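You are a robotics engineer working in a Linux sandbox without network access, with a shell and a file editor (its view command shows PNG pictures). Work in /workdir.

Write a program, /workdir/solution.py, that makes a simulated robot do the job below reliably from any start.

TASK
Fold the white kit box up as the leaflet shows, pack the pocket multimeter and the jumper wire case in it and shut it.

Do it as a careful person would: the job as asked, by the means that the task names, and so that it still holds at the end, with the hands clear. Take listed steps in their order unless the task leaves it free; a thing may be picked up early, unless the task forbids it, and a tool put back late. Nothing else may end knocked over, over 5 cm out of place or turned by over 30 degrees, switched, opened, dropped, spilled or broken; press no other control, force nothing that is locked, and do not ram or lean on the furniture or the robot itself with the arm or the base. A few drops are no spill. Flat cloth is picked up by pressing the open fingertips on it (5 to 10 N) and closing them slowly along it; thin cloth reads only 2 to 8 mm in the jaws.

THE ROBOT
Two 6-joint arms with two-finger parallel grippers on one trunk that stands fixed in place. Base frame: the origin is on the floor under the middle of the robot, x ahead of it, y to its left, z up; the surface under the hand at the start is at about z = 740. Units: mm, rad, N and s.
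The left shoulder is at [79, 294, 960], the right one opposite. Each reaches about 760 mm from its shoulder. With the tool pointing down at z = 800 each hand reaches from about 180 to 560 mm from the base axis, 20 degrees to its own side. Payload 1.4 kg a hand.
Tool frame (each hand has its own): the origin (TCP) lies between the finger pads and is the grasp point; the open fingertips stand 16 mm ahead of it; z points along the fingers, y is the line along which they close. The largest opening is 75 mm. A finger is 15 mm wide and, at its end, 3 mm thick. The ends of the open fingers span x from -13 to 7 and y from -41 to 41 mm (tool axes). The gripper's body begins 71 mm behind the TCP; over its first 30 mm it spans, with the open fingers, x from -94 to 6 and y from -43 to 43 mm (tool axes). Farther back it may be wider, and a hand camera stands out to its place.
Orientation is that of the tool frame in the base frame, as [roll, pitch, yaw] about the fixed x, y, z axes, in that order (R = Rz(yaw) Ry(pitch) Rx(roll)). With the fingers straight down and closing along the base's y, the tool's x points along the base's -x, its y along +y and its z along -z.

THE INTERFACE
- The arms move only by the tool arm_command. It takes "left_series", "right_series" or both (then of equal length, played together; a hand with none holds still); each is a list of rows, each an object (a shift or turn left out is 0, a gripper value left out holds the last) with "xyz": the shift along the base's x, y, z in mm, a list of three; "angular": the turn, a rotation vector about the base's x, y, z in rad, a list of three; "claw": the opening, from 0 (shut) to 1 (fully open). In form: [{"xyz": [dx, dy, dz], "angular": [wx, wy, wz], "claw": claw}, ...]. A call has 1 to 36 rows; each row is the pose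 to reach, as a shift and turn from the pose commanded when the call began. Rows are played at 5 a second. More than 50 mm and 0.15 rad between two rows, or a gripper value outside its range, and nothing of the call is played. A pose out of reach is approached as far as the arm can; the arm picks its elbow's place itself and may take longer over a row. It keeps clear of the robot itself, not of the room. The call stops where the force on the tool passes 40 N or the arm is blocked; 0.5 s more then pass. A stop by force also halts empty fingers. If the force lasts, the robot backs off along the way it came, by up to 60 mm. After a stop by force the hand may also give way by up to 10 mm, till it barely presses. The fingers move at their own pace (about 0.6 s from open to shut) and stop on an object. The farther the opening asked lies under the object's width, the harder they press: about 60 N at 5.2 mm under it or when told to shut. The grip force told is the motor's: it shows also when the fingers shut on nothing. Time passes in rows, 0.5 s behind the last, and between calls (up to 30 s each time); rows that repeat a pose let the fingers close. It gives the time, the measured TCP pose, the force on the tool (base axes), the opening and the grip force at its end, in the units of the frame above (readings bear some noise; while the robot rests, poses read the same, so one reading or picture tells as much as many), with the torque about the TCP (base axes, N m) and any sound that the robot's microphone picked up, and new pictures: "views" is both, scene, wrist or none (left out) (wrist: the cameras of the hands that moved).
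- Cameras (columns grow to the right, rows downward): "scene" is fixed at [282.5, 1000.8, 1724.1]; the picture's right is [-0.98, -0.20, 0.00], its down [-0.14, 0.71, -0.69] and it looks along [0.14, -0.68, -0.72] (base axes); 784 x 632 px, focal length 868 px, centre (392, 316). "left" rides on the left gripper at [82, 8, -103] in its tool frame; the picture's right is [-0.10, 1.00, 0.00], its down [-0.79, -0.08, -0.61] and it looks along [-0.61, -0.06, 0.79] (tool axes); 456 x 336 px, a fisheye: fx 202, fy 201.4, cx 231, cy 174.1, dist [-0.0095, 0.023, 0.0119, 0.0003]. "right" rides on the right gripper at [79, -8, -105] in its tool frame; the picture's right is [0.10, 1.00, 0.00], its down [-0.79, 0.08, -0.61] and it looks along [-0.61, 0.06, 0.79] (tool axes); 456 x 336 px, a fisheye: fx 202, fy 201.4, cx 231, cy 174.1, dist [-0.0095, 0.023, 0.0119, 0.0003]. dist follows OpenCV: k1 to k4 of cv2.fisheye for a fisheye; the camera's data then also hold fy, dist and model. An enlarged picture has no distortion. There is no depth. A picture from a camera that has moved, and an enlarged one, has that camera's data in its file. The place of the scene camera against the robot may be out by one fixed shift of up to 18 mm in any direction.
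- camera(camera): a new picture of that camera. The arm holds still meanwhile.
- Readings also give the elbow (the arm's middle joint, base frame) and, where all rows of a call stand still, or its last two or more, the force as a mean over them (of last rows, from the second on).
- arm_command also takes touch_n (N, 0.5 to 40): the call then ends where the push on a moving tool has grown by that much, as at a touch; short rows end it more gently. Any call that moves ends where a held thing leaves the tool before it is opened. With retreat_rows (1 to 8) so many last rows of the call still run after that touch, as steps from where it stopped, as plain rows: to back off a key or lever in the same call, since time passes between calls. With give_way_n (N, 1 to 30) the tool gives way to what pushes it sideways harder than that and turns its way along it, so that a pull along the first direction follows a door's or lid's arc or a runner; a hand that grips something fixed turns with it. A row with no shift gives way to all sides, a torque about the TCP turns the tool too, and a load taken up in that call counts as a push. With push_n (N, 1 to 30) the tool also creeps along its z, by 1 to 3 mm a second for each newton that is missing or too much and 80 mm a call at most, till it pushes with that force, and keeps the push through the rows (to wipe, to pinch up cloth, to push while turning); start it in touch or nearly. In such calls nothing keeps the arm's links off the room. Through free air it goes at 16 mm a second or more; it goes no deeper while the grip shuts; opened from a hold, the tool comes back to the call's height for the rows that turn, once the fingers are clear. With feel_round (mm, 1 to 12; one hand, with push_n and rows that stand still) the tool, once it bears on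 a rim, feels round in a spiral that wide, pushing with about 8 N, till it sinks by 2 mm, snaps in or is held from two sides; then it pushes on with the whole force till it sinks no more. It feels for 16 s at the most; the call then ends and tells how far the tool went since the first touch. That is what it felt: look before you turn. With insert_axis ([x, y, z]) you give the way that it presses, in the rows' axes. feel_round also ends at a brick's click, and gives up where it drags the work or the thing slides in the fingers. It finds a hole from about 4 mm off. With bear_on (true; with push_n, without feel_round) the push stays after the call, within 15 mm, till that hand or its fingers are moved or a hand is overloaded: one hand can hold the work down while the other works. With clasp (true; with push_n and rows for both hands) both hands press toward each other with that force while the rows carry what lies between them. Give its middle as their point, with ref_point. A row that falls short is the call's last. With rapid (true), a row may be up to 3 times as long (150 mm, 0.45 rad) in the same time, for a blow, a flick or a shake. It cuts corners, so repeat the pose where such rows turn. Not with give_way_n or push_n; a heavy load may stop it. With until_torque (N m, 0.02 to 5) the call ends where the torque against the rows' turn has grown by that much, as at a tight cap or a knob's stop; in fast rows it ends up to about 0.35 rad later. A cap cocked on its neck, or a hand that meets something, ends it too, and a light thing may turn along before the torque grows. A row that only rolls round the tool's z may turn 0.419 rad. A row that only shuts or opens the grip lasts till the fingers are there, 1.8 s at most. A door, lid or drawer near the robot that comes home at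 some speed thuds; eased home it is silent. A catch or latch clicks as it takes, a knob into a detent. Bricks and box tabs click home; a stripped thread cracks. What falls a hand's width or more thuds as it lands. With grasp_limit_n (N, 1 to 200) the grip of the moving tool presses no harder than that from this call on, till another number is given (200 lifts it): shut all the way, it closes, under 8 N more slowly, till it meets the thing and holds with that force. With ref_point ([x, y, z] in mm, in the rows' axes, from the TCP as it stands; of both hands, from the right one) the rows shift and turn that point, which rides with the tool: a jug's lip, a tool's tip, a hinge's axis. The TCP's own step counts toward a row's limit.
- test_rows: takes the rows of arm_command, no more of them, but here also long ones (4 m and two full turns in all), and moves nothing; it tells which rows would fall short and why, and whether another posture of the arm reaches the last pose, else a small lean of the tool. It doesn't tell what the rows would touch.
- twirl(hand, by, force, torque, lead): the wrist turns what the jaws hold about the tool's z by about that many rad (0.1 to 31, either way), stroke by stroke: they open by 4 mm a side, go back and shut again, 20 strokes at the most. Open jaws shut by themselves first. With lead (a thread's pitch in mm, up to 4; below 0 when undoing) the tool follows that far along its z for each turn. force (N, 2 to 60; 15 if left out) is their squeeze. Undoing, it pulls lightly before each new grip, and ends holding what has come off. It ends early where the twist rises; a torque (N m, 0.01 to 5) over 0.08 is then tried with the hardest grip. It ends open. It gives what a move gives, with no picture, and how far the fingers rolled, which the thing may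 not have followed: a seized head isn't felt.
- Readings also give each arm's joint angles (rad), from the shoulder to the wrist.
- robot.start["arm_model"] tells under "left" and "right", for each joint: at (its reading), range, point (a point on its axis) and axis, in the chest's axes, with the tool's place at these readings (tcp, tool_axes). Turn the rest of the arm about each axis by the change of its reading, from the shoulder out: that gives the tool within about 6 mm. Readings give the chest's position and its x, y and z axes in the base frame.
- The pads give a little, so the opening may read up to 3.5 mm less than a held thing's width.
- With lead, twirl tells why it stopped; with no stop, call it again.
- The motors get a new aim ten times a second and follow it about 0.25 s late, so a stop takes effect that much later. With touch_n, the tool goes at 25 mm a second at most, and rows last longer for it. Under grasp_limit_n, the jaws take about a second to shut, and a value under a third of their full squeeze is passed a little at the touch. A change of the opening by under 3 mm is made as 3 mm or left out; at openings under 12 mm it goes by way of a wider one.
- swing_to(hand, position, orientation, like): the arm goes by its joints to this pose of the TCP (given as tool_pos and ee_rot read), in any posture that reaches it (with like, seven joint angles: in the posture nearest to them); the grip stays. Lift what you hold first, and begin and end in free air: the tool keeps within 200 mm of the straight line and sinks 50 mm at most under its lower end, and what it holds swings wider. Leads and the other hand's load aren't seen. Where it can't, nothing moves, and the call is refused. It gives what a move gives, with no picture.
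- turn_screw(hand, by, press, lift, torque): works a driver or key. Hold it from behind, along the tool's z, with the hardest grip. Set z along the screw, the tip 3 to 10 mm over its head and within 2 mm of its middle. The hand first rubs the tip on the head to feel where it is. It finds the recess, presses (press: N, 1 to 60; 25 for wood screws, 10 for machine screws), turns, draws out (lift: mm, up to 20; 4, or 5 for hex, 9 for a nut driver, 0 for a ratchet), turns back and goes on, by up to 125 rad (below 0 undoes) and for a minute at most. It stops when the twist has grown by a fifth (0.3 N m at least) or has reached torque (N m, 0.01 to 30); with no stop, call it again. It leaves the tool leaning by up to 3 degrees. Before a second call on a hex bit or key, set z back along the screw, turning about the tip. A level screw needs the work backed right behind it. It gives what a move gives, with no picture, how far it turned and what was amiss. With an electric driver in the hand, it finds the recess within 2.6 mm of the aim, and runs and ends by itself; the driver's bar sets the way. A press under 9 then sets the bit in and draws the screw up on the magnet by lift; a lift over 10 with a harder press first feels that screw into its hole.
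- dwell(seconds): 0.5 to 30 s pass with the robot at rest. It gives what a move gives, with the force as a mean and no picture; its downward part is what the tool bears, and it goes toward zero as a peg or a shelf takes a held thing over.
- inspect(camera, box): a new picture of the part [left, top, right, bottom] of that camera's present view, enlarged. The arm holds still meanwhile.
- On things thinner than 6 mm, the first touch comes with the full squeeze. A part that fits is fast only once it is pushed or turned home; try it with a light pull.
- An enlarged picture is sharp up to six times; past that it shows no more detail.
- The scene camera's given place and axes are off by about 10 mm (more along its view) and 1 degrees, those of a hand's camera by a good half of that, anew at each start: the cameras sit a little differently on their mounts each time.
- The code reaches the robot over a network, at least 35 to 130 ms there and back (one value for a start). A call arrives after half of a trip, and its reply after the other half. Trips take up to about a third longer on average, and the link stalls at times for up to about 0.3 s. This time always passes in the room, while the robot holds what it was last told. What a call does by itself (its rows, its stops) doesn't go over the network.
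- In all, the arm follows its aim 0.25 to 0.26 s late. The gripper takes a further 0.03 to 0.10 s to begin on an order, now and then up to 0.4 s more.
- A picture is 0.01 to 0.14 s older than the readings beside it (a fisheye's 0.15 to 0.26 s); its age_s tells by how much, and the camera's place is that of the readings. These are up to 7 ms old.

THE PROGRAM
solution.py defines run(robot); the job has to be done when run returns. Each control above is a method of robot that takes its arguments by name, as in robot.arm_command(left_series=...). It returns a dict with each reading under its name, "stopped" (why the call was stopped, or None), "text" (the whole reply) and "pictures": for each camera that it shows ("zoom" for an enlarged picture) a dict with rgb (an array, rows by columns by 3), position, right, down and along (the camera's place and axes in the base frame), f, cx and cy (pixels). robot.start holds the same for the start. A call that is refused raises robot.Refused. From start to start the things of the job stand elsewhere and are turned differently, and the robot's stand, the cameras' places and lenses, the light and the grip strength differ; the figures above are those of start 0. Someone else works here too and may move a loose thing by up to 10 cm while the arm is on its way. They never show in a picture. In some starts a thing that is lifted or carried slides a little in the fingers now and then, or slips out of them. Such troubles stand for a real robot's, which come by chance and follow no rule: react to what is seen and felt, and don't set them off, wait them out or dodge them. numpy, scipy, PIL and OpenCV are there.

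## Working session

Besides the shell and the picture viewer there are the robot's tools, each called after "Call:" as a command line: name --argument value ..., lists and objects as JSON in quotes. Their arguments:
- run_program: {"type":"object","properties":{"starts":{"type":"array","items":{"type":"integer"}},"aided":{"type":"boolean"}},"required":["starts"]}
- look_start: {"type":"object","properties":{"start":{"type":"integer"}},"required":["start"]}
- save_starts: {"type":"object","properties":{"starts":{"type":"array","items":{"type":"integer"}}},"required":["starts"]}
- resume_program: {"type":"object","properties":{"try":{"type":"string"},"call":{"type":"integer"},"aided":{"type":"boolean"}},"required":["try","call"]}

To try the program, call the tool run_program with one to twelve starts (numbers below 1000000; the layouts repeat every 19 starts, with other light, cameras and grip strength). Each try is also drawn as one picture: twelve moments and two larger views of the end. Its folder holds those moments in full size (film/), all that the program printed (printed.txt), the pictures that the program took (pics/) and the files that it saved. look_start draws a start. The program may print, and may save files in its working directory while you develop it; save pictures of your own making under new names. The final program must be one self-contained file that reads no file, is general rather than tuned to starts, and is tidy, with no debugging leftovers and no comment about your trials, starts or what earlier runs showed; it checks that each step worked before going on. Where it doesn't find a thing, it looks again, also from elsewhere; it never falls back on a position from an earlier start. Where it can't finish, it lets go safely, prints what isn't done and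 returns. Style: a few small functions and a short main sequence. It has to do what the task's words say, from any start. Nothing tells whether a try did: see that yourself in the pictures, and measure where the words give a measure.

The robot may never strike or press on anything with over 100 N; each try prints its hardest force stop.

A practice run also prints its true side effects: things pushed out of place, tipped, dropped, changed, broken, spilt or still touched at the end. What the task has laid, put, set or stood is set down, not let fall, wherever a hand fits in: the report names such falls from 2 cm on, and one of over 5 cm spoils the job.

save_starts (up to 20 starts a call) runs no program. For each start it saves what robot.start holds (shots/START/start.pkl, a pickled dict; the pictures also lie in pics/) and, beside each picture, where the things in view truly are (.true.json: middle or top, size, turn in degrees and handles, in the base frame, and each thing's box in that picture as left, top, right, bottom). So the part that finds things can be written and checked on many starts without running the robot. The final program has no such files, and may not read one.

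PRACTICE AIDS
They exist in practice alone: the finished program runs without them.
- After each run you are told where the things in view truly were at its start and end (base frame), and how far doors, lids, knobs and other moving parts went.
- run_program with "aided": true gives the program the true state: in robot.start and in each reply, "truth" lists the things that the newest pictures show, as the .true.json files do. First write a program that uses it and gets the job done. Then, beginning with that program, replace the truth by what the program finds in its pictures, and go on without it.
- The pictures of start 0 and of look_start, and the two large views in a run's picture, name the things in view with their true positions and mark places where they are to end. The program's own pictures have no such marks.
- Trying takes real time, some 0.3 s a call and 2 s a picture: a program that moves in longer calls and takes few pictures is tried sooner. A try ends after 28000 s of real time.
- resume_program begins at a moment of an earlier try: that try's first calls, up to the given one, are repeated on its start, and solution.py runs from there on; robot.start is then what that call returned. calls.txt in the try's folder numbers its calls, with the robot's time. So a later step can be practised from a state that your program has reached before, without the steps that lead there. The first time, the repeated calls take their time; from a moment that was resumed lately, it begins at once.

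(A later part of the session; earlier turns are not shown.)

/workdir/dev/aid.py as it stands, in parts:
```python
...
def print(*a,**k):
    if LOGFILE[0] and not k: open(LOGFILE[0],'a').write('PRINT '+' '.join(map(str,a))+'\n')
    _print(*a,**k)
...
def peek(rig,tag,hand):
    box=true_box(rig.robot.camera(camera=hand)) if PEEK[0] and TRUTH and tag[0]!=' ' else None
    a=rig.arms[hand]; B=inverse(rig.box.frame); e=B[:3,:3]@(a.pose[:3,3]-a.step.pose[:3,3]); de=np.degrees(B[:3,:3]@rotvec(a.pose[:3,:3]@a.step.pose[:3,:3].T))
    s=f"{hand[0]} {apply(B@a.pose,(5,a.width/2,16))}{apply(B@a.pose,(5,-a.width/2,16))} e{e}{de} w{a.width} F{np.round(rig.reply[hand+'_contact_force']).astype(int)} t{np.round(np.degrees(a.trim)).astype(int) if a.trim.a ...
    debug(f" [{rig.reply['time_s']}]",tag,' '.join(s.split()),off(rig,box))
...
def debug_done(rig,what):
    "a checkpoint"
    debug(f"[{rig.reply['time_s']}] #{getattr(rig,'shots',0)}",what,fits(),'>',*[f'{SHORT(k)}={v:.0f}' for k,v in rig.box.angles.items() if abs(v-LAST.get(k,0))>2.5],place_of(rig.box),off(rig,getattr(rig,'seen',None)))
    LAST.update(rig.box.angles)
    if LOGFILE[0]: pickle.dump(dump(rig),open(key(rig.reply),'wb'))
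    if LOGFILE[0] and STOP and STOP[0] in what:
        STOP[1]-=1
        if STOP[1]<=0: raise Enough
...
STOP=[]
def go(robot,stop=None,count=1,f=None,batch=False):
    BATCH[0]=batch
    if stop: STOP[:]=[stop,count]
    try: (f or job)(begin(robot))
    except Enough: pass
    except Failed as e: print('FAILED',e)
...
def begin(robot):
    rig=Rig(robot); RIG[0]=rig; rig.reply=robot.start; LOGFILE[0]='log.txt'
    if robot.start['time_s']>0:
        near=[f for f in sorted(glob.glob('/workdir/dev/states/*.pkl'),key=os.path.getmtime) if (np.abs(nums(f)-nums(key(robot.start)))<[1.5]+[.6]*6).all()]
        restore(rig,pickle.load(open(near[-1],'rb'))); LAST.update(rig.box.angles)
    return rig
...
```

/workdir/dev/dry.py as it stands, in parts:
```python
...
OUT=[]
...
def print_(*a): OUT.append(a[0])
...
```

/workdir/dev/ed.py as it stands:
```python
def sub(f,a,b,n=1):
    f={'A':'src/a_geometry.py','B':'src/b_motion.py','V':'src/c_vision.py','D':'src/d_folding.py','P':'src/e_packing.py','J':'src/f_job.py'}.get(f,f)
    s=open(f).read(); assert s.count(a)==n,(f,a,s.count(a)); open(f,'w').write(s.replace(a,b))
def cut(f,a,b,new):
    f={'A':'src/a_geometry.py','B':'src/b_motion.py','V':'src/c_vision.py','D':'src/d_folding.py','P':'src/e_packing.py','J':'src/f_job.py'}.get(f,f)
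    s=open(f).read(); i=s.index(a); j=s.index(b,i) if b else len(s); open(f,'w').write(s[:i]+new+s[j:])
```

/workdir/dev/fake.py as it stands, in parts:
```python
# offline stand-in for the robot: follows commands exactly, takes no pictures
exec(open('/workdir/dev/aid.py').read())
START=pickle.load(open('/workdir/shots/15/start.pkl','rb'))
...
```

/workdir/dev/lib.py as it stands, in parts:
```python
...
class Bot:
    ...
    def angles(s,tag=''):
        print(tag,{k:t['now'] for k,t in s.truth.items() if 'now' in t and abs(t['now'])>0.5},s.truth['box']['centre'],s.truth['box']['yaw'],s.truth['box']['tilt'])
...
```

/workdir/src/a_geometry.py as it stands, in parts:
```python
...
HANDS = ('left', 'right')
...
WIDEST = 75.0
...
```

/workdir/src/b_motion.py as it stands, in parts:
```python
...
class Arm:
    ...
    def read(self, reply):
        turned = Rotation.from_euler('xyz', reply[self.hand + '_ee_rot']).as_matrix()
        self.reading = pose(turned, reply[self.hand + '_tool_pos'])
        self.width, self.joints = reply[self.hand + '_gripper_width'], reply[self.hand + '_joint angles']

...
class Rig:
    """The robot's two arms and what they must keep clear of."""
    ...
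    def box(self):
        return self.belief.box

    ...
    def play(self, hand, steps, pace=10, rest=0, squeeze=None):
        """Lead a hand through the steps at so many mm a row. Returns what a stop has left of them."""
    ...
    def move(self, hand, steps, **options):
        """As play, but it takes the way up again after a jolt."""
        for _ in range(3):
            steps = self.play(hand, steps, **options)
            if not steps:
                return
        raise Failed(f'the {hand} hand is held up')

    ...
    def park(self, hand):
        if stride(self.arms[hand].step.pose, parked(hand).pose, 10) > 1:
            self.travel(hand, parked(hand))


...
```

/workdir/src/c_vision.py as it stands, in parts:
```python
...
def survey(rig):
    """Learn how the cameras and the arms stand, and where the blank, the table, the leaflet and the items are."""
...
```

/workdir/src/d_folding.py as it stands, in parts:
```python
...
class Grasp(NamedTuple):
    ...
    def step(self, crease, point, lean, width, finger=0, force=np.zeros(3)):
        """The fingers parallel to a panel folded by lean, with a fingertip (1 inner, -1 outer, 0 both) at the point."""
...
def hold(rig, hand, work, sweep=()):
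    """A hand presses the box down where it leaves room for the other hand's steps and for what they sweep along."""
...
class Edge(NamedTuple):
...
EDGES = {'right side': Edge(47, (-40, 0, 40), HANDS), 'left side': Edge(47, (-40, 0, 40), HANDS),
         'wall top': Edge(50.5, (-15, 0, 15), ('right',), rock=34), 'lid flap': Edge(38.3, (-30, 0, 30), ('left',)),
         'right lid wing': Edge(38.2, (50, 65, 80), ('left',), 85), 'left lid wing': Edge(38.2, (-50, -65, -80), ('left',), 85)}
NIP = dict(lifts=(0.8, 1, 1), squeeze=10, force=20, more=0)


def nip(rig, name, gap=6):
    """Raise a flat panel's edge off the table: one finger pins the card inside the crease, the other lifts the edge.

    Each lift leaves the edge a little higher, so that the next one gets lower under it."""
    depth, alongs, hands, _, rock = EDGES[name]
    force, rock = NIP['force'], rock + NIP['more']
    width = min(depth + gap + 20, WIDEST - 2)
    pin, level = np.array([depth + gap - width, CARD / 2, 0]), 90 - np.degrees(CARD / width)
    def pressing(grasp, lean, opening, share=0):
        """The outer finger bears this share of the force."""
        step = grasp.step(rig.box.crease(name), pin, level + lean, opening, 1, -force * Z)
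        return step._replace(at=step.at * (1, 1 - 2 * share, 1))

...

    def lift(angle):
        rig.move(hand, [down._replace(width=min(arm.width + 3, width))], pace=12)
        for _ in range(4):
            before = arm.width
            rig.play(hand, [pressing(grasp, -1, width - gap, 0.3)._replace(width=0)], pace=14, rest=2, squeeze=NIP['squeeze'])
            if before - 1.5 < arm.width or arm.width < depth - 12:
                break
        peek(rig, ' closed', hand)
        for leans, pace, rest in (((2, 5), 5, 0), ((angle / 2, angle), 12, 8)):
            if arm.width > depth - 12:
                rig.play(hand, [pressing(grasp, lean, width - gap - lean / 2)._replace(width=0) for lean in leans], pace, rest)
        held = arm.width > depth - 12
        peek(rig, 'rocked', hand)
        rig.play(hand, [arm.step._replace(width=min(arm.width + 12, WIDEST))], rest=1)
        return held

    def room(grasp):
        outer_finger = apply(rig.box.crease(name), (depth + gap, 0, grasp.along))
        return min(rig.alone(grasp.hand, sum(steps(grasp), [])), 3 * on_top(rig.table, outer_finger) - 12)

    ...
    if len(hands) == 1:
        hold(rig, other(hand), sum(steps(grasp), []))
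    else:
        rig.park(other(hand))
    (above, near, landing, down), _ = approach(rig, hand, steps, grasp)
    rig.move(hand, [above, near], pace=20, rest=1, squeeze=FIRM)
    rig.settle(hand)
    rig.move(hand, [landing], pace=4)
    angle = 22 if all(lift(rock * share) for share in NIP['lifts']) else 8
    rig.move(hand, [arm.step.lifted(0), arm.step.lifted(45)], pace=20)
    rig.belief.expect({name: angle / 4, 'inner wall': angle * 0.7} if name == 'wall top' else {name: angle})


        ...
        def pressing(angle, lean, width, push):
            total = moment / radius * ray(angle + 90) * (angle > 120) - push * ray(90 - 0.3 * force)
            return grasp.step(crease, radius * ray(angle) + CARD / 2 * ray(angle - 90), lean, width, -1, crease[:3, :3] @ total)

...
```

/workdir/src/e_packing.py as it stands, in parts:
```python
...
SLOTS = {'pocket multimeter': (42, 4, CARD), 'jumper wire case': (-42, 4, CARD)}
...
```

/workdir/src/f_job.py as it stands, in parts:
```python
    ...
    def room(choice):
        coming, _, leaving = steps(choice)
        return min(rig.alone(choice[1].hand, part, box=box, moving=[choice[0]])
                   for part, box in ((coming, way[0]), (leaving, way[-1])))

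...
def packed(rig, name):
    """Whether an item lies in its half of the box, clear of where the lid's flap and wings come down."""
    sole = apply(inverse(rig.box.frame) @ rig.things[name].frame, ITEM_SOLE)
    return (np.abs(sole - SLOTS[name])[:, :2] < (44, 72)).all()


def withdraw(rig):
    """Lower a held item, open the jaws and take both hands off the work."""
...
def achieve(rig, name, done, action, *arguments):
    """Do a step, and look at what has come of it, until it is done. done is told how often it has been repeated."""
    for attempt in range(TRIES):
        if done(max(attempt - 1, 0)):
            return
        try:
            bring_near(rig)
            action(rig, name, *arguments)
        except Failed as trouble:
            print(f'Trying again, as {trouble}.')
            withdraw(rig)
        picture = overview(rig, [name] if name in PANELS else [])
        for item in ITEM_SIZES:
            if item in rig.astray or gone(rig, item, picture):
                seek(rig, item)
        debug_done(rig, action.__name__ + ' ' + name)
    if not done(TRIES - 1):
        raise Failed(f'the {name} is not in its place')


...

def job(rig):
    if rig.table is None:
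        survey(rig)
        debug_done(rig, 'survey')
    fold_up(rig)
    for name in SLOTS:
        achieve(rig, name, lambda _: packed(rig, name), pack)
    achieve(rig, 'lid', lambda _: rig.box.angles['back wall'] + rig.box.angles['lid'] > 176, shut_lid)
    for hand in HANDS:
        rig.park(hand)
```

```bash
cd /workdir; cat dev/ed.py; python - <<'E'
import sys; sys.path.insert(0,'dev')
from ed import *
sub(D,"""NIP = dict(lifts=(0.8, 1, 1), squeeze=10, force=20, more=0)


def nip(rig, name, gap=6):
    \"\"\"Raise a flat panel's edge off the table: one finger pins the card inside the crease, the other lifts the edge.

    Each lift leaves the edge a little higher, so that the next one gets lower under it.\"\"\"
    depth, alongs, hands, _, rock = EDGES[name]
    force, rock = NIP['force'], rock + NIP['more']
""","""

def nip(rig, name, gap=6, force=22):
    \"\"\"Raise a flat panel's edge off the table: one finger pins the card inside the crease, the other lifts the edge.

    The first lift is slow, as only the very fingertip has hold. The second one gets lower under the edge.\"\"\"
    depth, alongs, hands, _, rock = EDGES[name]
""")
cut(D,"    def lift(angle):","    def room(grasp):\n        outer_finger","""    def shutting(*leans, share=0):
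        return [pressing(grasp, lean, width - gap - max(lean - 10, 0) / 4, share)._replace(width=0) for lean in leans]

    def lift(pace):
        rig.move(hand, [down._replace(width=min(arm.width + 3, width))], pace=12)
        for _ in range(3):
            before = arm.width
            rig.play(hand, shutting(-1, share=0.3), pace=14, rest=2, squeeze=10)
            if before - 1.5 < arm.width or arm.width < width - gap - 3:
                break
        peek(rig, ' closed', hand)
        for leans, rest in (((2, 10), 0), ((18, rock), 8)):
            if arm.width > depth - 12:
                rig.play(hand, shutting(*leans), pace, rest)
        held = arm.width > depth - 12
        peek(rig, 'rocked', hand)
        rig.play(hand, [arm.step._replace(width=min(arm.width + 12, WIDEST))], rest=1)
        return held

""")
sub(D,"angle = 22 if all(lift(rock * share) for share in NIP['lifts']) else 8","angle = 22 if lift(4 if rig.box.angles[name] < 14 else 8) and lift(8) else 8")
cut(J,"def job(rig):",None,'''def pack_up(rig):
    for name in SLOTS:
        achieve(rig, name, lambda _: packed(rig, name), pack)


def shut_up(rig):
    achieve(rig, 'lid', lambda _: rig.box.angles['back wall'] + rig.box.angles['lid'] > 176, shut_lid)


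STAGES = (('finding the things', survey), ('folding the box up', fold_up), ('packing it', pack_up), ('shutting it', shut_up))


def run(robot):
    rig = Rig(robot)
    rig = debug_begin(robot)
    for number, (_, stage) in enumerate(STAGES):
        try:
            stage(rig)
        except (Failed, robot.Refused) as trouble:
            print(f'Stopped, as {trouble}. Not done:', ', '.join(name for name, _ in STAGES[number:]))
            with contextlib.suppress(Failed, robot.Refused):
                withdraw(rig)
            break
    else:
        print('The box is folded up, packed and shut.')
    for hand in HANDS:
        with contextlib.suppress(Failed, robot.Refused):
            rig.park(hand)
''')
sub(J,"        except Failed as trouble:\n            print(f'Trying","        except (Failed, rig.robot.Refused) as trouble:\n            print(f'Trying")
E
tail -50 src/f_job.py; cat dev/dry.py
```

```text
def sub(f,a,b,n=1):
    f={'A':'src/a_geometry.py','B':'src/b_motion.py','V':'src/c_vision.py','D':'src/d_folding.py','P':'src/e_packing.py','J':'src/f_job.py'}.get(f,f)
    s=open(f).read(); assert s.count(a)==n,(f,a,s.count(a)); open(f,'w').write(s.replace(a,b))
def cut(f,a,b,new):
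    f={'A':'src/a_geometry.py','B':'src/b_motion.py','V':'src/c_vision.py','D':'src/d_folding.py','P':'src/e_packing.py','J':'src/f_job.py'}.get(f,f)
    s=open(f).read(); i=s.index(a); j=s.index(b,i) if b else len(s); open(f,'w').write(s[:i]+new+s[j:])
            action(rig, name, *arguments)
        except Failed as trouble:
            print(f'Trying again, as {trouble}.')
            withdraw(rig)
        picture = overview(rig, [name] if name in PANELS else [])
        for item in ITEM_SIZES:
            if item in rig.astray or gone(rig, item, picture):
                seek(rig, item)
        debug_done(rig, action.__name__ + ' ' + name)
    if not done(TRIES - 1):
        raise Failed(f'the {name} is not in its place')


def fold(rig, name, least, action, *arguments):
    """Fold a crease to some angle at least. One that will not go that far may stay a little short of it."""
    achieve(rig, name, lambda repeats: rig.box.angles[name] > least - 2 * repeats, action, *arguments)


def stand_up(rig, name, least, action, *arguments):
    fold(rig, name, 19, nip)
    fold(rig, name, least, action, *arguments)


def fold_up(rig):
    sides = ['right side', 'left side']
    for name in sides if rig.box.frame[0, 3] < 400 else sides[::-1]:
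        stand_up(rig, name, 83, bend, 153, 20)
    for name in ('right front ear', 'left front ear'):
        fold(rig, name, 83, fold_ear)
    achieve(rig, 'wall top', lambda repeats: front_edge_height(rig.box) > 13 - repeats, nip)
    fold(rig, 'front wall', 35, raise_front)
    achieve(rig, 'front wall', lambda _: rig.clicks and rig.box.angles['front wall'] > 80, lock_front)
    for name in ('left back ear', 'right back ear'):
        fold(rig, name, 83, fold_ear)
    for name in ('right lid wing', 'left lid wing'):
        stand_up(rig, name, 87, bend, 165, 8)
    stand_up(rig, 'lid flap', 68, bend_flap)
    fold(rig, 'back wall', 15, raise_lid)


def job(rig):
    if rig.table is None:
        survey(rig)
        debug_done(rig, 'survey')
    fold_up(rig)
    for name in SLOTS:
        achieve(rig, name, lambda _: packed(rig, name), pack)
    achieve(rig, 'lid', lambda _: rig.box.angles['back wall'] + rig.box.angles['lid'] > 176, shut_lid)
    for hand in HANDS:
        rig.park(hand)
exec(open('/workdir/dev/fake.py').read())
OUT=[]
def debug(*a):
    if str(a[0])[0]!=' ': OUT.append(' '.join(str(fmt(x)) for x in a))
def print_(*a): OUT.append(a[0])
def debug_done(rig,what):
    if what=='carried': OUT.append('carried '+place_of(rig.box))
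    if 'aside' in what: OUT.append(what+describe(rig.things[what[6:]].frame))
def one(n):
    global print
    p=print; print=print_; OUT.clear(); t=time.time(); rig=layout(n)
    try: job(rig)
    except Failed as e: OUT.append('FAILED '+str(e))
    print=p
    return f'{n} ({time.time()-t:.0f}s): '+'; '.join(list(dict.fromkeys(OUT)))
if __name__=='__main__':
    from multiprocessing import Pool
    for r in Pool(2).imap(one,eval(sys.argv[1])): print(r[:600],flush=True)Traceback (most recent call last):
  File "<stdin>", line 3, in <module>
NameError: name 'D' is not defined
```

```bash
cd /workdir; cat >> dev/ed.py <<'E'
A,B,V,D,P,J='ABVDPJ'
E
python - <<'E'
import sys; sys.path.insert(0,'dev')
from ed import *
sub(D,"""NIP = dict(lifts=(0.8, 1, 1), squeeze=10, force=20, more=0)


def nip(rig, name, gap=6):
    \"\"\"Raise a flat panel's edge off the table: one finger pins the card inside the crease, the other lifts the edge.

    Each lift leaves the edge a little higher, so that the next one gets lower under it.\"\"\"
    depth, alongs, hands, _, rock = EDGES[name]
    force, rock = NIP['force'], rock + NIP['more']
""","""

def nip(rig, name, gap=6, force=22):
    \"\"\"Raise a flat panel's edge off the table: one finger pins the card inside the crease, the other lifts the edge.

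    The first lift is slow, as only the very fingertip has hold. The second one gets lower under the edge.\"\"\"
    depth, alongs, hands, _, rock = EDGES[name]
""")
cut(D,"    def lift(angle):","    def room(grasp):\n        outer_finger","""    def shutting(*leans, share=0):
        return [pressing(grasp, lean, width - gap - max(lean - 10, 0) / 4, share)._replace(width=0) for lean in leans]

    def lift(pace):
        rig.move(hand, [down._replace(width=min(arm.width + 3, width))], pace=12)
        for _ in range(3):
            before = arm.width
            rig.play(hand, shutting(-1, share=0.3), pace=14, rest=2, squeeze=10)
            if before - 1.5 < arm.width or arm.width < width - gap - 3:
                break
        peek(rig, ' closed', hand)
        for leans, rest in (((2, 10), 0), ((18, rock), 8)):
            if arm.width > depth - 12:
                rig.play(hand, shutting(*leans), pace, rest)
        held = arm.width > depth - 12
        peek(rig, 'rocked', hand)
        rig.play(hand, [arm.step._replace(width=min(arm.width + 12, WIDEST))], rest=1)
        return held

""")
sub(D,"angle = 22 if all(lift(rock * share) for share in NIP['lifts']) else 8","angle = 22 if lift(4) and lift(8) else 8")
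cut(J,"def job(rig):",None,'''def pack_up(rig):
    for name in SLOTS:
        achieve(rig, name, lambda _: packed(rig, name), pack)


def shut_up(rig):
    achieve(rig, 'lid', lambda _: rig.box.angles['back wall'] + rig.box.angles['lid'] > 176, shut_lid)


STAGES = (('finding the things', survey), ('folding the box up', fold_up), ('packing it', pack_up), ('shutting it', shut_up))


def run(robot):
    rig = Rig(robot)
    for number, (_, stage) in enumerate(STAGES):
        try:
            stage(rig)
        except (Failed, robot.Refused) as trouble:
            print(f'Stopped, as {trouble}. Not done:', ', '.join(name for name, _ in STAGES[number:]))
            with contextlib.suppress(Failed, robot.Refused):
                withdraw(rig)
            break
    else:
        print('The box is folded up, packed and shut.')
    for hand in HANDS:
        with contextlib.suppress(Failed, robot.Refused):
            rig.park(hand)
''')
sub(J,"        except Failed as trouble:\n            print(f'Trying","        except (Failed, rig.robot.Refused) as trouble:\n            print(f'Trying")
cut('dev/aid.py',"def go(robot","LAST={}",'''_Rig,_run=Rig,run
def job(rig):
    global Rig,STAGES
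    Rig=lambda robot: rig; keep=STAGES
    def first(rig):
        if rig.table is None: survey(rig); debug_done(rig,'survey')
    STAGES=(('finding the things',first),)+STAGES[1:]
    try: _run(rig.robot)
    finally: Rig,STAGES=_Rig,keep
def go(robot,stop=None,count=1,f=None,batch=False):
    BATCH[0]=batch
    if stop: STOP[:]=[stop,count]
    try: (f or job)(begin(robot))
    except Enough: pass
    except Failed as e: print('FAILED',e)
''')
sub('dev/dry.py',"def print_(*a): OUT.append(a[0])","def print_(*a): OUT.append(' '.join(a))")
E
cat > solution.py <<'E'
exec(open('/workdir/dev/aid.py').read())
def run(robot):
    go(robot,batch=True)
E
cat dev/fake.py | head -70; time OMP_NUM_THREADS=1 python dev/dry.py "[10,15]"
```

```text
# offline stand-in for the robot: follows commands exactly, takes no pictures
exec(open('/workdir/dev/aid.py').read())
START=pickle.load(open('/workdir/shots/15/start.pkl','rb'))
class Fake:
    Refused=KeyError
    def __init__(s): s.start=START; s.r={**START,'text':'time'}; s.rows=0; s.calls=0; s.limit=0; s.item=2
    def arm_command(s,**k):
        s.calls+=1; s.limit=k.get('grasp_limit_n',s.limit)
        for h in HANDS:
            if h+'_series' in k:
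                r=k[h+'_series'][-1]; s.rows+=len(k[h+'_series'])
                s.r[h+'_tool_pos']=np.array(s.r[h+'_tool_pos'])+r['xyz']
                s.r[h+'_ee_rot']=(Rotation.from_rotvec(r['angular'])*Rotation.from_euler('xyz',s.r[h+'_ee_rot'])).as_euler('xyz')
                s.r[h+'_gripper_width']=max({10:45,30:52}.get(s.limit,6.5),r['claw']*75)
        return {**s.r,'text':'heard: click' if s.r['left_gripper_width']==22 else 'time'}
    def dwell(s,**k): return s.r
PEEK[0]=False
def debug_reply(rig,reply): rig.reply=reply
def look(rig,hand): pass
def Picture(rig,hand): pass
def find_item(*a): return True
def spot(*a): return True
def gone(*a): return False
def face_of(*a): return None
def slid(*a): return np.eye(4)
class Picture:
    def __init__(s,*a): pass
def overview(rig,names=()): vantage(rig,rig.worker,apply(rig.box.frame,(0,0.7*np.mean([np.mean(PANELS[n].outline,0)[1] for n in names] or [60]),0)),330)
def fake_rig(x,y,yaw):
    rig=Rig(Fake()); RIG[0]=rig; rig.belief.reset(PLACE_PART,(x,y,yaw),1); rig.table=np.array([(100,-500),(800,-500),(800,700),(100,700)],float); rig.park('left'); rig.park('right'); return rig
LEAF={0:(613,254,-13,190,-392),1:(564,104,10,153,-494),2:(560,256,-6,149,-401),3:(694,226,-3,292,-296),4:(705,202,-5,288,-449),5:(603,153,-5,192,-494),6:(554,190,6,152,-398),7:(552,194,-4,153,-443),8:(607,160,-3,148,-407),9:(692,136,7,236,-443),15:(635,175,11,200,-430)}
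def layout(n):
    T={t['name']:t for t in json.load(open(f'/workdir/shots/{n}/pics/000_scene.true.json'))['things']}; P=lambda k:(*T[k]['centre'][:2],T[k]['yaw'])
    rig=fake_rig(*P('white kit box')); x,y,a,near,end=LEAF[n]
    rig.things={'leaflet':leaflet_at(on_table(x,y,a)),**{k:item_at(k,on_table(*P(k))) for k in ITEM_SIZES}}
    rig.table=np.array([(near,end),(800,end),(800,700),(near,700)],float); return rigmultiprocessing.pool.RemoteTraceback: 
"""
Traceback (most recent call last):
  File "/workdir/dev/dry.py", line 11, in one
    p=print; print=print_; OUT.clear(); t=time.time(); rig=layout(n)
                                                           ~~~~~~^^^
  File "<string>", line 34, in layout
KeyError: 10
"""

The above exception was the direct cause of the following exception:

Traceback (most recent call last):
  File "/workdir/dev/dry.py", line 18, in <module>
    for r in Pool(2).imap(one,eval(sys.argv[1])): print(r[:600],flush=True)
             ~~~~~~~~~~~~^^^^^^^^^^^^^^^^^^^^^^^
KeyError: 10

real	0m0.521s
user	0m0.427s
sys	0m0.105s
```

```bash
cd /workdir; time OMP_NUM_THREADS=1 python dev/dry.py "[3,15]"
```

```text
3 (30s): aside jumper wire case@500,-220,135; aside pocket multimeter@360,-220,0; carried 402,55,-10.0; carried 382,55,-2.0; The box is folded up, packed and shut.
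15 (26s): carried 382,55,-2.0; The box is folded up, packed and shut.
real	0m30.107s
user	0m55.851s
sys	0m0.084s
```

Call:
run_program --starts '[0,1,2,3,4,5,6,8,9,11,12,16]' --aided true

```text
start 0: the program ran to its end; ended at 1744 s after 904 calls; force stops 0; side effects: none; picture: runs/089_start0/film.png
truly, at the start (base frame, mm): white kit box middle [355.0, 145.0, 741.0], turned 22.0 degrees; pocket multimeter middle [308.0, -149.0, 751.0], turned 38.0 degrees; white kit box inside top [354.0, 147.0, 743.0], turned 22.0 degrees; jumper wire case middle [461.0, -93.0, 749.0], turned -78.0 degrees; white kit box back wall middle [315.0, 243.0, 741.0], turned to -0.0 degrees (shut 90.0, open 0.0); white kit box left front ear middle [284.0, 0.0, 741.0], turned to -0.0 degrees (shut 90.0, open 0.0); white kit box right side middle [466.0, 191.0, 741.0], turned to 0.0 degrees (shut 90.0, open 0.0); white kit box right back ear middle [426.0, 288.0, 741.0], turned to 0.0 degrees (shut 90.0, open 0.0); white kit box left side middle [243.0, 100.0, 741.0], turned to 0.0 degrees (shut 90.0, open 0.0); white kit box inner wall middle [415.0, -1.0, 741.0], turned to 0.0 degrees (shut 90.0, open 0.0); white kit box left back ear middle [204.0, 197.0, 741.0], turned to 0.0 degrees (shut 90.0, open 0.0); white kit box front wall middle [395.0, 48.0, 741.0], turned to -0.0 degrees (shut 90.0, open 0.0); white kit box wall top middle [405.0, 23.0, 741.0], turned to -0.0 degrees (shut 90.0, open 0.0); white kit box lid middle [277.0, 335.0, 741.0], turned to -0.0 degrees (shut 90.0, open 0.0); white kit box right front ear middle [506.0, 92.0, 741.0], turned to -0.0 degrees (shut 90.0, open 0.0); white kit box right lid wing middle [377.0, 380.0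, 741.0], turned to 0.0 degrees (shut 90.0, open 0.0)
truly, at the end (base frame, mm): white kit box back wall middle [379.0, 132.0, 765.0], turned to 87.4 degrees (shut 90.0, open 0.0)
truly, parts that move: white kit box back wall turns from 90 (shut) to 0 (open) degrees: -0 at the start, -0.7 to 90.6 on the way, 87.4 at the end; white kit box left front ear turns from 90 (shut) to 0 (open) degrees: -0 at the start, -45.5 to 148.4 on the way, 89.6 at the end; white kit box right side turns from 90 (shut) to 0 (open) degrees: 0 at the start, 0 to 156.9 on the way, 90.8 at the end; white kit box right back ear turns from 90 (shut) to 0 (open) degrees: 0 at the start, -57.4 to 149.3 on the way, 89.4 at the end; white kit box left side turns from 90 (shut) to 0 (open) degrees: 0 at the start, 0 to 153.3 on the way, 90.9 at the end; white kit box inner wall turns from 90 (shut) to 0 (open) degrees: 0 at the start, -1.5 to 133.6 on the way, 100 at the end; white kit box left back ear turns from 90 (shut) to 0 (open) degrees: 0 at the start, -46 to 148.9 on the way, 89.5 at the end; white kit box front wall turns from 90 (shut) to 0 (open) degrees: -0 at the start, -0.3 to 90.7 on the way, 89.5 at the end
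The box is folded up, packed and shut.

start 1: the program ran to its end; ended at 978 s after 482 calls; force stops 0; side effects: none; picture: runs/089_start1/film.png
truly, at the start (base frame, mm): white kit box middle [266.0, 37.0, 741.0], turned -2.0 degrees; pocket multimeter middle [323.0, -246.0, 751.0], turned -104.0 degrees; white kit box inside top [266.0, 39.0, 743.0], turned -2.0 degrees; jumper wire case middle [484.0, -216.0, 749.0], turned -145.0 degrees; white kit box back wall middle [270.0, 143.0, 741.0], turned to -0.0 degrees (shut 90.0, open 0.0); white kit box right back ear middle [390.0, 137.0, 741.0], turned to 0.0 degrees (shut 90.0, open 0.0); white kit box right side middle [386.0, 33.0, 741.0], turned to 0.0 degrees (shut 90.0, open 0.0); white kit box lid middle [274.0, 242.0, 741.0], turned to 0.0 degrees (shut 90.0, open 0.0); white kit box right lid wing middle [384.0, 241.0, 741.0], turned to 0.0 degrees (shut 90.0, open 0.0); white kit box front wall middle [262.0, -68.0, 741.0], turned to -0.0 degrees (shut 90.0, open 0.0); white kit box right front ear middle [381.0, -75.0, 741.0], turned to -0.0 degrees (shut 90.0, open 0.0); white kit box left back ear middle [150.0, 147.0, 741.0], turned to 0.0 degrees (shut 90.0, open 0.0); white kit box left side middle [146.0, 42.0, 741.0], turned to 0.0 degrees (shut 90.0, open 0.0); white kit box wall top middle [261.0, -95.0, 741.0], turned to -0.0 degrees (shut 90.0, open 0.0); white kit box inner wall middle [260.0, -121.0, 741.0], turned to 0.0 degrees (shut 90.0, open 0.0); white kit box left lid wing middle [164.0, 250.0, 741.0], turned to 0.0 degrees (shut 90.0, open 0.0)
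truly, at the end (base frame, mm): white kit box middle [371.0, 57.0, 741.0], turned 2.0 degrees; pocket multimeter middle [323.0, -246.0, 751.0], turned -104.0 degrees; white kit box inside top [371.0, 58.0, 743.0], turned 2.0 degrees; jumper wire case middle [440.0, -264.0, 749.0], turned -1.0 degrees; white kit box lid flap middle [359.0, 357.0, 742.0], turned to 0.1 degrees (shut 90.0, open 0.0); white kit box left lid wing middle [253.0, 260.0, 742.0], turned to 0.1 degrees (shut 90.0, open 0.0); white kit box lid middle [363.0, 262.0, 742.0], turned to -0.1 degrees (shut 90.0, open 0.0); white kit box right lid wing middle [473.0, 269.0, 742.0], turned to 0.1 degrees (shut 90.0, open 0.0); white kit box left back ear middle [256.0, 152.0, 765.0], turned to -34.5 degrees (shut 90.0, open 0.0); white kit box back wall middle [367.0, 162.0, 742.0], turned to 0.0 degrees (shut 90.0, open 0.0); white kit box right back ear middle [472.0, 164.0, 765.0], turned to -19.8 degrees (shut 90.0, open 0.0)
truly, parts that move: white kit box back wall turns from 90 (shut) to 0 (open) degrees: -0 at the start, -0.4 to 3.5 on the way, 0 at the end; white kit box right back ear turns from 90 (shut) to 0 (open) degrees: 0 at the start, -43.8 to 0.1 on the way, -19.8 at the end; white kit box right side turns from 90 (shut) to 0 (open) degrees: 0 at the start, 0 to 152.7 on the way, 90.1 at the end; white kit box lid turns from 90 (shut) to 0 (open) degrees: 0 at the start, -0.2 to 1.7 on the way, -0.1 at the end; white kit box right lid wing turns from 90 (shut) to 0 (open) degrees: 0 at the start, 0 to 0.2 on the way, 0.1 at the end; white kit box front wall turns from 90 (shut) to 0 (open) degrees: -0 at the start, -0.3 to 90.7 on the way, 50.3 at the end; white kit box right front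 ear turns from 90 (shut) to 0 (open) degrees: -0 at the start, -43.4 to 148.5 on the way, 87.3 at the end; white kit box left back ear turns from 90 (shut) to 0 (open) degrees: 0 at the start, -72.3 to 0.4 on the way, -34.5 at the end
Trying again, as the right hand is held up.
Trying again, as the box is not where it was.
Trying again, as the inner wall did not come down.
Trying again, as the inner wall did not come down.
Trying again, as the box is not where it was.
Stopped, as the front wall is not in its place. Not done: folding the box up, packing it, shutting it

start 2: the program ran to its end; ended at 1534 s after 764 calls; force stops 4, the hardest at 40 N; side effects: none; picture: runs/089_start2/film.png
truly, at the start (base frame, mm): white kit box middle [298.0, 143.0, 741.0], turned 2.0 degrees; pocket multimeter middle [252.0, -182.0, 751.0], turned -140.0 degrees; white kit box inside top [298.0, 145.0, 743.0], turned 2.0 degrees; jumper wire case middle [410.0, -170.0, 749.0], turned -52.0 degrees; white kit box back wall middle [294.0, 248.0, 741.0], turned to -0.0 degrees (shut 90.0, open 0.0); white kit box front wall middle [302.0, 38.0, 741.0], turned to -0.0 degrees (shut 90.0, open 0.0); white kit box left side middle [178.0, 138.0, 741.0], turned to 0.0 degrees (shut 90.0, open 0.0); white kit box inner wall middle [304.0, -15.0, 741.0], turned to 0.0 degrees (shut 90.0, open 0.0); white kit box right side middle [418.0, 148.0, 741.0], turned to 0.0 degrees (shut 90.0, open 0.0); white kit box wall top middle [303.0, 11.0, 741.0], turned to -0.0 degrees (shut 90.0, open 0.0); white kit box left back ear middle [174.0, 243.0, 741.0], turned to 0.0 degrees (shut 90.0, open 0.0); white kit box right back ear middle [414.0, 253.0, 741.0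], turned to 0.0 degrees (shut 90.0, open 0.0); white kit box left front ear middle [182.0, 31.0, 741.0], turned to -0.0 degrees (shut 90.0, open 0.0); white kit box right front ear middle [422.0, 41.0, 741.0], turned to -0.0 degrees (shut 90.0, open 0.0); white kit box lid middle [290.0, 348.0, 741.0], turned to 0.0 degrees (shut 90.0, open 0.0); white kit box left lid wing middle [180.0, 347.0, 741.0], turned to 0.0 degrees (shut 90.0, open 0.0)
truly, at the end (base frame, mm): white kit box middle [382.0, 48.0, 741.0], turned -1.0 degrees; white kit box back wall middle [383.0, 131.0, 765.0], turned to 87.4 degrees (shut 90.0, open 0.0)
truly, parts that move: white kit box back wall turns from 90 (shut) to 0 (open) degrees: -0 at the start, -1 to 90.5 on the way, 87.4 at the end; white kit box front wall turns from 90 (shut) to 0 (open) degrees: -0 at the start, -1.4 to 90 on the way, 89.4 at the end; white kit box left side turns from 90 (shut) to 0 (open) degrees: 0 at the start, 0 to 160.6 on the way, 91.5 at the end; white kit box inner wall turns from 90 (shut) to 0 (open) degrees: 0 at the start, -1.3 to 110.4 on the way, 89.9 at the end; white kit box right side turns from 90 (shut) to 0 (open) degrees: 0 at the start, 0 to 159.7 on the way, 89.6 at the end; white kit box wall top turns from 90 (shut) to 0 (open) degrees: -0 at the start, -0.3 to 97.6 on the way, 89.2 at the end; white kit box left back ear turns from 90 (shut) to 0 (open) degrees: 0 at the start, -77.7 to 149.2 on the way, 89.5 at the end; white kit box right back ear turns from 90 (shut) to 0 (open) degrees: 0 at the start, -66.1 to 148.7 on the way, 89.4 at the end
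The box is folded up, packed and shut.

start 3: the program ran to its end; ended at 253 s after 121 calls; force stops 0; side effects: none; picture: runs/089_start3/film.png
truly, at the start (base frame, mm): white kit box middle [498.0, 268.0, 741.0], turned -15.0 degrees; pocket multimeter middle [415.0, -128.0, 751.0], turned -148.0 degrees; white kit box inside top [498.0, 270.0, 743.0], turned -15.0 degrees; jumper wire case middle [549.0, -12.0, 749.0], turned 157.0 degrees; white kit box left side middle [382.0, 299.0, 741.0], turned to 0.0 degrees (shut 90.0, open 0.0); white kit box left back ear middle [409.0, 400.0, 741.0], turned to 0.0 degrees (shut 90.0, open 0.0); white kit box left front ear middle [355.0, 195.0, 741.0], turned to -0.0 degrees (shut 90.0, open 0.0); white kit box back wall middle [525.0, 370.0, 741.0], turned to -0.0 degrees (shut 90.0, open 0.0); white kit box front wall middle [471.0, 166.0, 741.0], turned to -0.0 degrees (shut 90.0, open 0.0); white kit box left lid wing middle [444.0, 498.0, 741.0], turned to 0.0 degrees (shut 90.0, open 0.0); white kit box wall top middle [464.0, 140.0, 741.0], turned to -0.0 degrees (shut 90.0, open 0.0); white kit box inner wall middle [458.0, 115.0, 741.0], turned to 0.0 degrees (shut 90.0, open 0.0); white kit box lid middle [550.0, 467.0, 741.0], turned to 0.0 degrees (shut 90.0, open 0.0); white kit box right side middle [614.0, 238.0, 741.0], turned to 0.0 degrees (shut 90.0, open 0.0); white kit box right back ear middle [641.0, 339.0, 741.0], turned to 0.0 degrees (shut 90.0, open 0.0); white kit box right front ear middle [587.0, 134.0, 741.0], turned to -0.0 degrees (shut 90.0, open 0.0)
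truly, at the end (base frame, mm): white kit box middle [486.0, 273.0, 741.0], turned -15.0 degrees; pocket multimeter middle [415.0, -128.0, 751.0], turned -148.0 degrees; white kit box inside top [486.0, 275.0, 743.0], turned -15.0 degrees; jumper wire case middle [549.0, -12.0, 749.0], turned 157.0 degrees; white kit box left back ear middle [398.0, 406.0, 745.0], turned to 0.3 degrees (shut 90.0, open 0.0); white kit box left lid wing middle [435.0, 503.0, 742.0], turned to 0.2 degrees (shut 90.0, open 0.0); white kit box left side middle [370.0, 305.0, 745.0], turned to 7.9 degrees (shut 90.0, open 0.0); white kit box back wall middle [514.0, 375.0, 742.0], turned to 0.1 degrees (shut 90.0, open 0.0); white kit box lid middle [540.0, 471.0, 742.0], turned to -0.1 degrees (shut 90.0, open 0.0); white kit box left front ear middle [342.0, 202.0, 745.0], turned to 0.3 degrees (shut 90.0, open 0.0); white kit box lid flap middle [566.0, 563.0, 742.0], turned to 0.0 degrees (shut 90.0, open 0.0)
truly, parts that move: white kit box left side turns from 90 (shut) to 0 (open) degrees: 0 at the start, 0 to 14.2 on the way, 7.9 at the end; white kit box left back ear turns from 90 (shut) to 0 (open) degrees: 0 at the start, 0 to 0.4 on the way, 0.3 at the end; white kit box left front ear turns from 90 (shut) to 0 (open) degrees: -0 at the start, -0 to 0.4 on the way, 0.3 at the end; white kit box back wall turns from 90 (shut) to 0 (open) degrees: -0 at the start, -0 to 0.2 on the way, 0.1 at the end; white kit box front wall turns from 90 (shut) to 0 (open) degrees: -0 at the start, -0 to 0.3 on the way, 0.2 at the end; white kit box left lid wing turns from 90 (shut) to 0 (open) degrees: 0 at the start, 0 to 0.2 on the way, 0.2 at the end; white kit box wall top turns from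 90 (shut) to 0 (open) degrees: -0 at the start, -0.1 to -0 on the way, -0.1 at the end; white kit box inner wall turns from 90 (shut) to 0 (open) degrees: 0 at the start, 0 to 0 on the way, -0 at the end
Stopped, as the left side is not in its place. Not done: folding the box up, packing it, shutting it

start 4: the program ran to its end; ended at 237 s after 129 calls; force stops 0; side effects: none; picture: runs/089_start4/film.png
truly, at the start (base frame, mm): white kit box middle [493.0, 102.0, 741.0], turned 22.0 degrees; pocket multimeter middle [454.0, -315.0, 751.0], turned 154.0 degrees; white kit box inside top [492.0, 103.0, 743.0], turned 22.0 degrees; jumper wire case middle [720.0, -138.0, 749.0], turned 144.0 degrees; white kit box lid flap middle [381.0, 381.0, 741.0], turned to 0.0 degrees (shut 90.0, open 0.0); white kit box lid middle [417.0, 292.0, 741.0], turned to 0.0 degrees (shut 90.0, open 0.0); white kit box right lid wing middle [518.0, 336.0, 741.0], turned to 0.0 degrees (shut 90.0, open 0.0); white kit box left lid wing middle [313.0, 255.0, 741.0], turned to 0.0 degrees (shut 90.0, open 0.0); white kit box back wall middle [454.0, 200.0, 741.0], turned to -0.0 degrees (shut 90.0, open 0.0); white kit box right back ear middle [565.0, 243.0, 741.0], turned to 0.0 degrees (shut 90.0, open 0.0); white kit box left back ear middle [342.0, 155.0, 741.0], turned to 0.0 degrees (shut 90.0, open 0.0)
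truly, at the end (base frame, mm): white kit box middle [480.0, 93.0, 741.0], turned 21.0 degrees; pocket multimeter middle [454.0, -315.0, 751.0], turned 154.0 degrees; white kit box inside top [479.0, 94.0, 743.0], turned 21.0 degrees; jumper wire case middle [720.0, -138.0, 749.0], turned 144.0 degrees; white kit box lid flap middle [373.0, 374.0, 741.0], turned to 0.0 degrees (shut 90.0, open 0.0); white kit box lid middle [407.0, 285.0, 742.0], turned to -0.1 degrees (shut 90.0, open 0.0); white kit box left lid wing middle [303.0, 249.0, 742.0], turned to 0.0 degrees (shut 90.0, open 0.0); white kit box right lid wing middle [509.0, 327.0, 742.0], turned to -0.0 degrees (shut 90.0, open 0.0); white kit box back wall middle [443.0, 191.0, 742.0], turned to 0.1 degrees (shut 90.0, open 0.0); white kit box left back ear middle [331.0, 148.0, 742.0], turned to 0.1 degrees (shut 90.0, open 0.0)
truly, parts that move: white kit box lid flap turns from 90 (shut) to 0 (open) degrees: 0 at the start, 0 to 0 on the way, 0 at the end; white kit box lid turns from 90 (shut) to 0 (open) degrees: 0 at the start, -0.1 to 0 on the way, -0.1 at the end; white kit box right lid wing turns from 90 (shut) to 0 (open) degrees: 0 at the start, 0 to 0 on the way, -0 at the end; white kit box left lid wing turns from 90 (shut) to 0 (open) degrees: 0 at the start, 0 to 0 on the way, 0 at the end; white kit box back wall turns from 90 (shut) to 0 (open) degrees: -0 at the start, -0 to 0.1 on the way, 0.1 at the end; white kit box right back ear turns from 90 (shut) to 0 (open) degrees: 0 at the start, 0 to 0.6 on the way, 0.6 at the end; white kit box left back ear turns from 90 (shut) to 0 (open) degrees: 0 at the start, 0 to 0.1 on the way, 0.1 at the end; white kit box left side turns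 from 90 (shut) to 0 (open) degrees: 0 at the start, 0 to 13.3 on the way, 0.1 at the end
Stopped, as the left side is not in its place. Not done: folding the box up, packing it, shutting it

start 5: the program ran to its end; ended at 1127 s after 602 calls; force stops 2, the hardest at 40 N; side effects: none; picture: runs/089_start5/film.png
truly, at the start (base frame, mm): white kit box middle [305.0, 24.0, 741.0], turned 3.0 degrees; pocket multimeter middle [419.0, -316.0, 751.0], turned -54.0 degrees; white kit box inside top [305.0, 26.0, 743.0], turned 3.0 degrees; jumper wire case middle [489.0, -167.0, 749.0], turned -86.0 degrees; white kit box inner wall middle [312.0, -134.0, 741.0], turned to 0.0 degrees (shut 90.0, open 0.0); white kit box back wall middle [300.0, 129.0, 741.0], turned to -0.0 degrees (shut 90.0, open 0.0); white kit box left side middle [185.0, 19.0, 741.0], turned to 0.0 degrees (shut 90.0, open 0.0); white kit box left back ear middle [181.0, 123.0, 741.0], turned to 0.0 degrees (shut 90.0, open 0.0); white kit box wall top middle [311.0, -108.0, 741.0], turned to -0.0 degrees (shut 90.0, open 0.0); white kit box front wall middle [310.0, -81.0, 741.0], turned to -0.0 degrees (shut 90.0, open 0.0); white kit box right side middle [425.0, 30.0, 741.0], turned to 0.0 degrees (shut 90.0, open 0.0); white kit box left front ear middle [190.0, -89.0, 741.0], turned to -0.0 degrees (shut 90.0, open 0.0); white kit box right back ear middle [420.0, 134.0, 741.0], turned to 0.0 degrees (shut 90.0, open 0.0); white kit box lid middle [296.0, 229.0, 741.0], turned to 0.0 degrees (shut 90.0, open 0.0); white kit box left lid wing middle [186.0, 227.0, 741.0], turned to 0.0 degrees (shut 90.0, open 0.0); white kit box right front ear middle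 [430.0, -78.0, 741.0], turned to -0.0 degrees (shut 90.0, open 0.0)
truly, at the end (base frame, mm): white kit box middle [390.0, 59.0, 742.0], turned 2.0 degrees; pocket multimeter middle [419.0, -316.0, 751.0], turned -54.0 degrees; white kit box inside top [390.0, 60.0, 743.0], turned 2.0 degrees; jumper wire case middle [343.0, -224.0, 749.0], turned -90.0 degrees; white kit box lid flap middle [380.0, 359.0, 742.0], turned to 0.1 degrees (shut 90.0, open 0.0); white kit box lid middle [383.0, 264.0, 741.0], turned to 0.0 degrees (shut 90.0, open 0.0); white kit box right lid wing middle [493.0, 270.0, 742.0], turned to 0.1 degrees (shut 90.0, open 0.0); white kit box back wall middle [387.0, 164.0, 742.0], turned to -0.0 degrees (shut 90.0, open 0.0)
truly, parts that move: white kit box inner wall turns from 90 (shut) to 0 (open) degrees: 0 at the start, 0 to 127.8 on the way, 69.9 at the end; white kit box back wall turns from 90 (shut) to 0 (open) degrees: -0 at the start, -1.1 to 3.3 on the way, -0 at the end; white kit box left side turns from 90 (shut) to 0 (open) degrees: 0 at the start, 0 to 160.7 on the way, 91.8 at the end; white kit box left back ear turns from 90 (shut) to 0 (open) degrees: 0 at the start, -78.2 to 0.3 on the way, -43.2 at the end; white kit box wall top turns from 90 (shut) to 0 (open) degrees: -0 at the start, -3.2 to 92.5 on the way, 17.7 at the end; white kit box front wall turns from 90 (shut) to 0 (open) degrees: -0 at the start, -1.2 to 90.6 on the way, 13.3 at the end; white kit box right side turns from 90 (shut) to 0 (open) degrees: 0 at the start, 0 to 150.2 on the way, 88.9 at the end; white kit box left front ear turns from 90 (shut) to 0 (open) degrees: -0 at the start, -78.3 to 149 on the way, 87.6 at the end
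Trying again, as the inner wall did not come down.
Trying again, as the inner wall did not come down.
Trying again, as the inner wall did not come down.
Trying again, as the inner wall did not come down.
Stopped, as the front wall is not in its place. Not done: folding the box up, packing it, shutting it

start 6: the program ran to its end; ended at 1232 s after 646 calls; force stops 1, the hardest at 40 N; side effects: none; picture: runs/089_start6/film.png
truly, at the start (base frame, mm): white kit box middle [284.0, 235.0, 741.0], turned 7.0 degrees; pocket multimeter middle [552.0, -140.0, 751.0], turned 7.0 degrees; white kit box inside top [284.0, 236.0, 743.0], turned 7.0 degrees; jumper wire case middle [320.0, -125.0, 749.0], turned -85.0 degrees; white kit box right side middle [403.0, 249.0, 741.0], turned to 0.0 degrees (shut 90.0, open 0.0); white kit box front wall middle [297.0, 130.0, 741.0], turned to -0.0 degrees (shut 90.0, open 0.0); white kit box right front ear middle [416.0, 142.0, 741.0], turned to -0.0 degrees (shut 90.0, open 0.0); white kit box wall top middle [300.0, 103.0, 741.0], turned to -0.0 degrees (shut 90.0, open 0.0); white kit box inner wall middle [303.0, 77.0, 741.0], turned to 0.0 degrees (shut 90.0, open 0.0); white kit box back wall middle [271.0, 339.0, 741.0], turned to -0.0 degrees (shut 90.0, open 0.0); white kit box right back ear middle [390.0, 353.0, 741.0], turned to 0.0 degrees (shut 90.0, open 0.0); white kit box left side middle [165.0, 220.0, 741.0], turned to 0.0 degrees (shut 90.0, open 0.0); white kit box left front ear middle [178.0, 114.0, 741.0], turned to -0.0 degrees (shut 90.0, open 0.0); white kit box left back ear middle [152.0, 324.0, 741.0], turned to 0.0 degrees (shut 90.0, open 0.0); white kit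 box lid middle [259.0, 438.0, 741.0], turned to 0.0 degrees (shut 90.0, open 0.0); white kit box right lid wing middle [368.0, 455.0, 741.0], turned to 0.0 degrees (shut 90.0, open 0.0)
truly, at the end (base frame, mm): white kit box middle [380.0, 57.0, 741.0], turned -2.0 degrees; pocket multimeter middle [289.0, -262.0, 751.0], turned 0.0 degrees; white kit box inside top [380.0, 59.0, 743.0], turned -2.0 degrees; jumper wire case middle [386.0, -258.0, 749.0], turned -1.0 degrees; white kit box lid flap middle [389.0, 358.0, 742.0], turned to 0.1 degrees (shut 90.0, open 0.0); white kit box left lid wing middle [277.0, 269.0, 742.0], turned to 0.3 degrees (shut 90.0, open 0.0); white kit box lid middle [387.0, 262.0, 742.0], turned to -0.0 degrees (shut 90.0, open 0.0); white kit box right lid wing middle [497.0, 262.0, 742.0], turned to 0.9 degrees (shut 90.0, open 0.0); white kit box left back ear middle [313.0, 139.0, 765.0], turned to 87.2 degrees (shut 90.0, open 0.0); white kit box back wall middle [383.0, 162.0, 742.0], turned to 0.0 degrees (shut 90.0, open 0.0)
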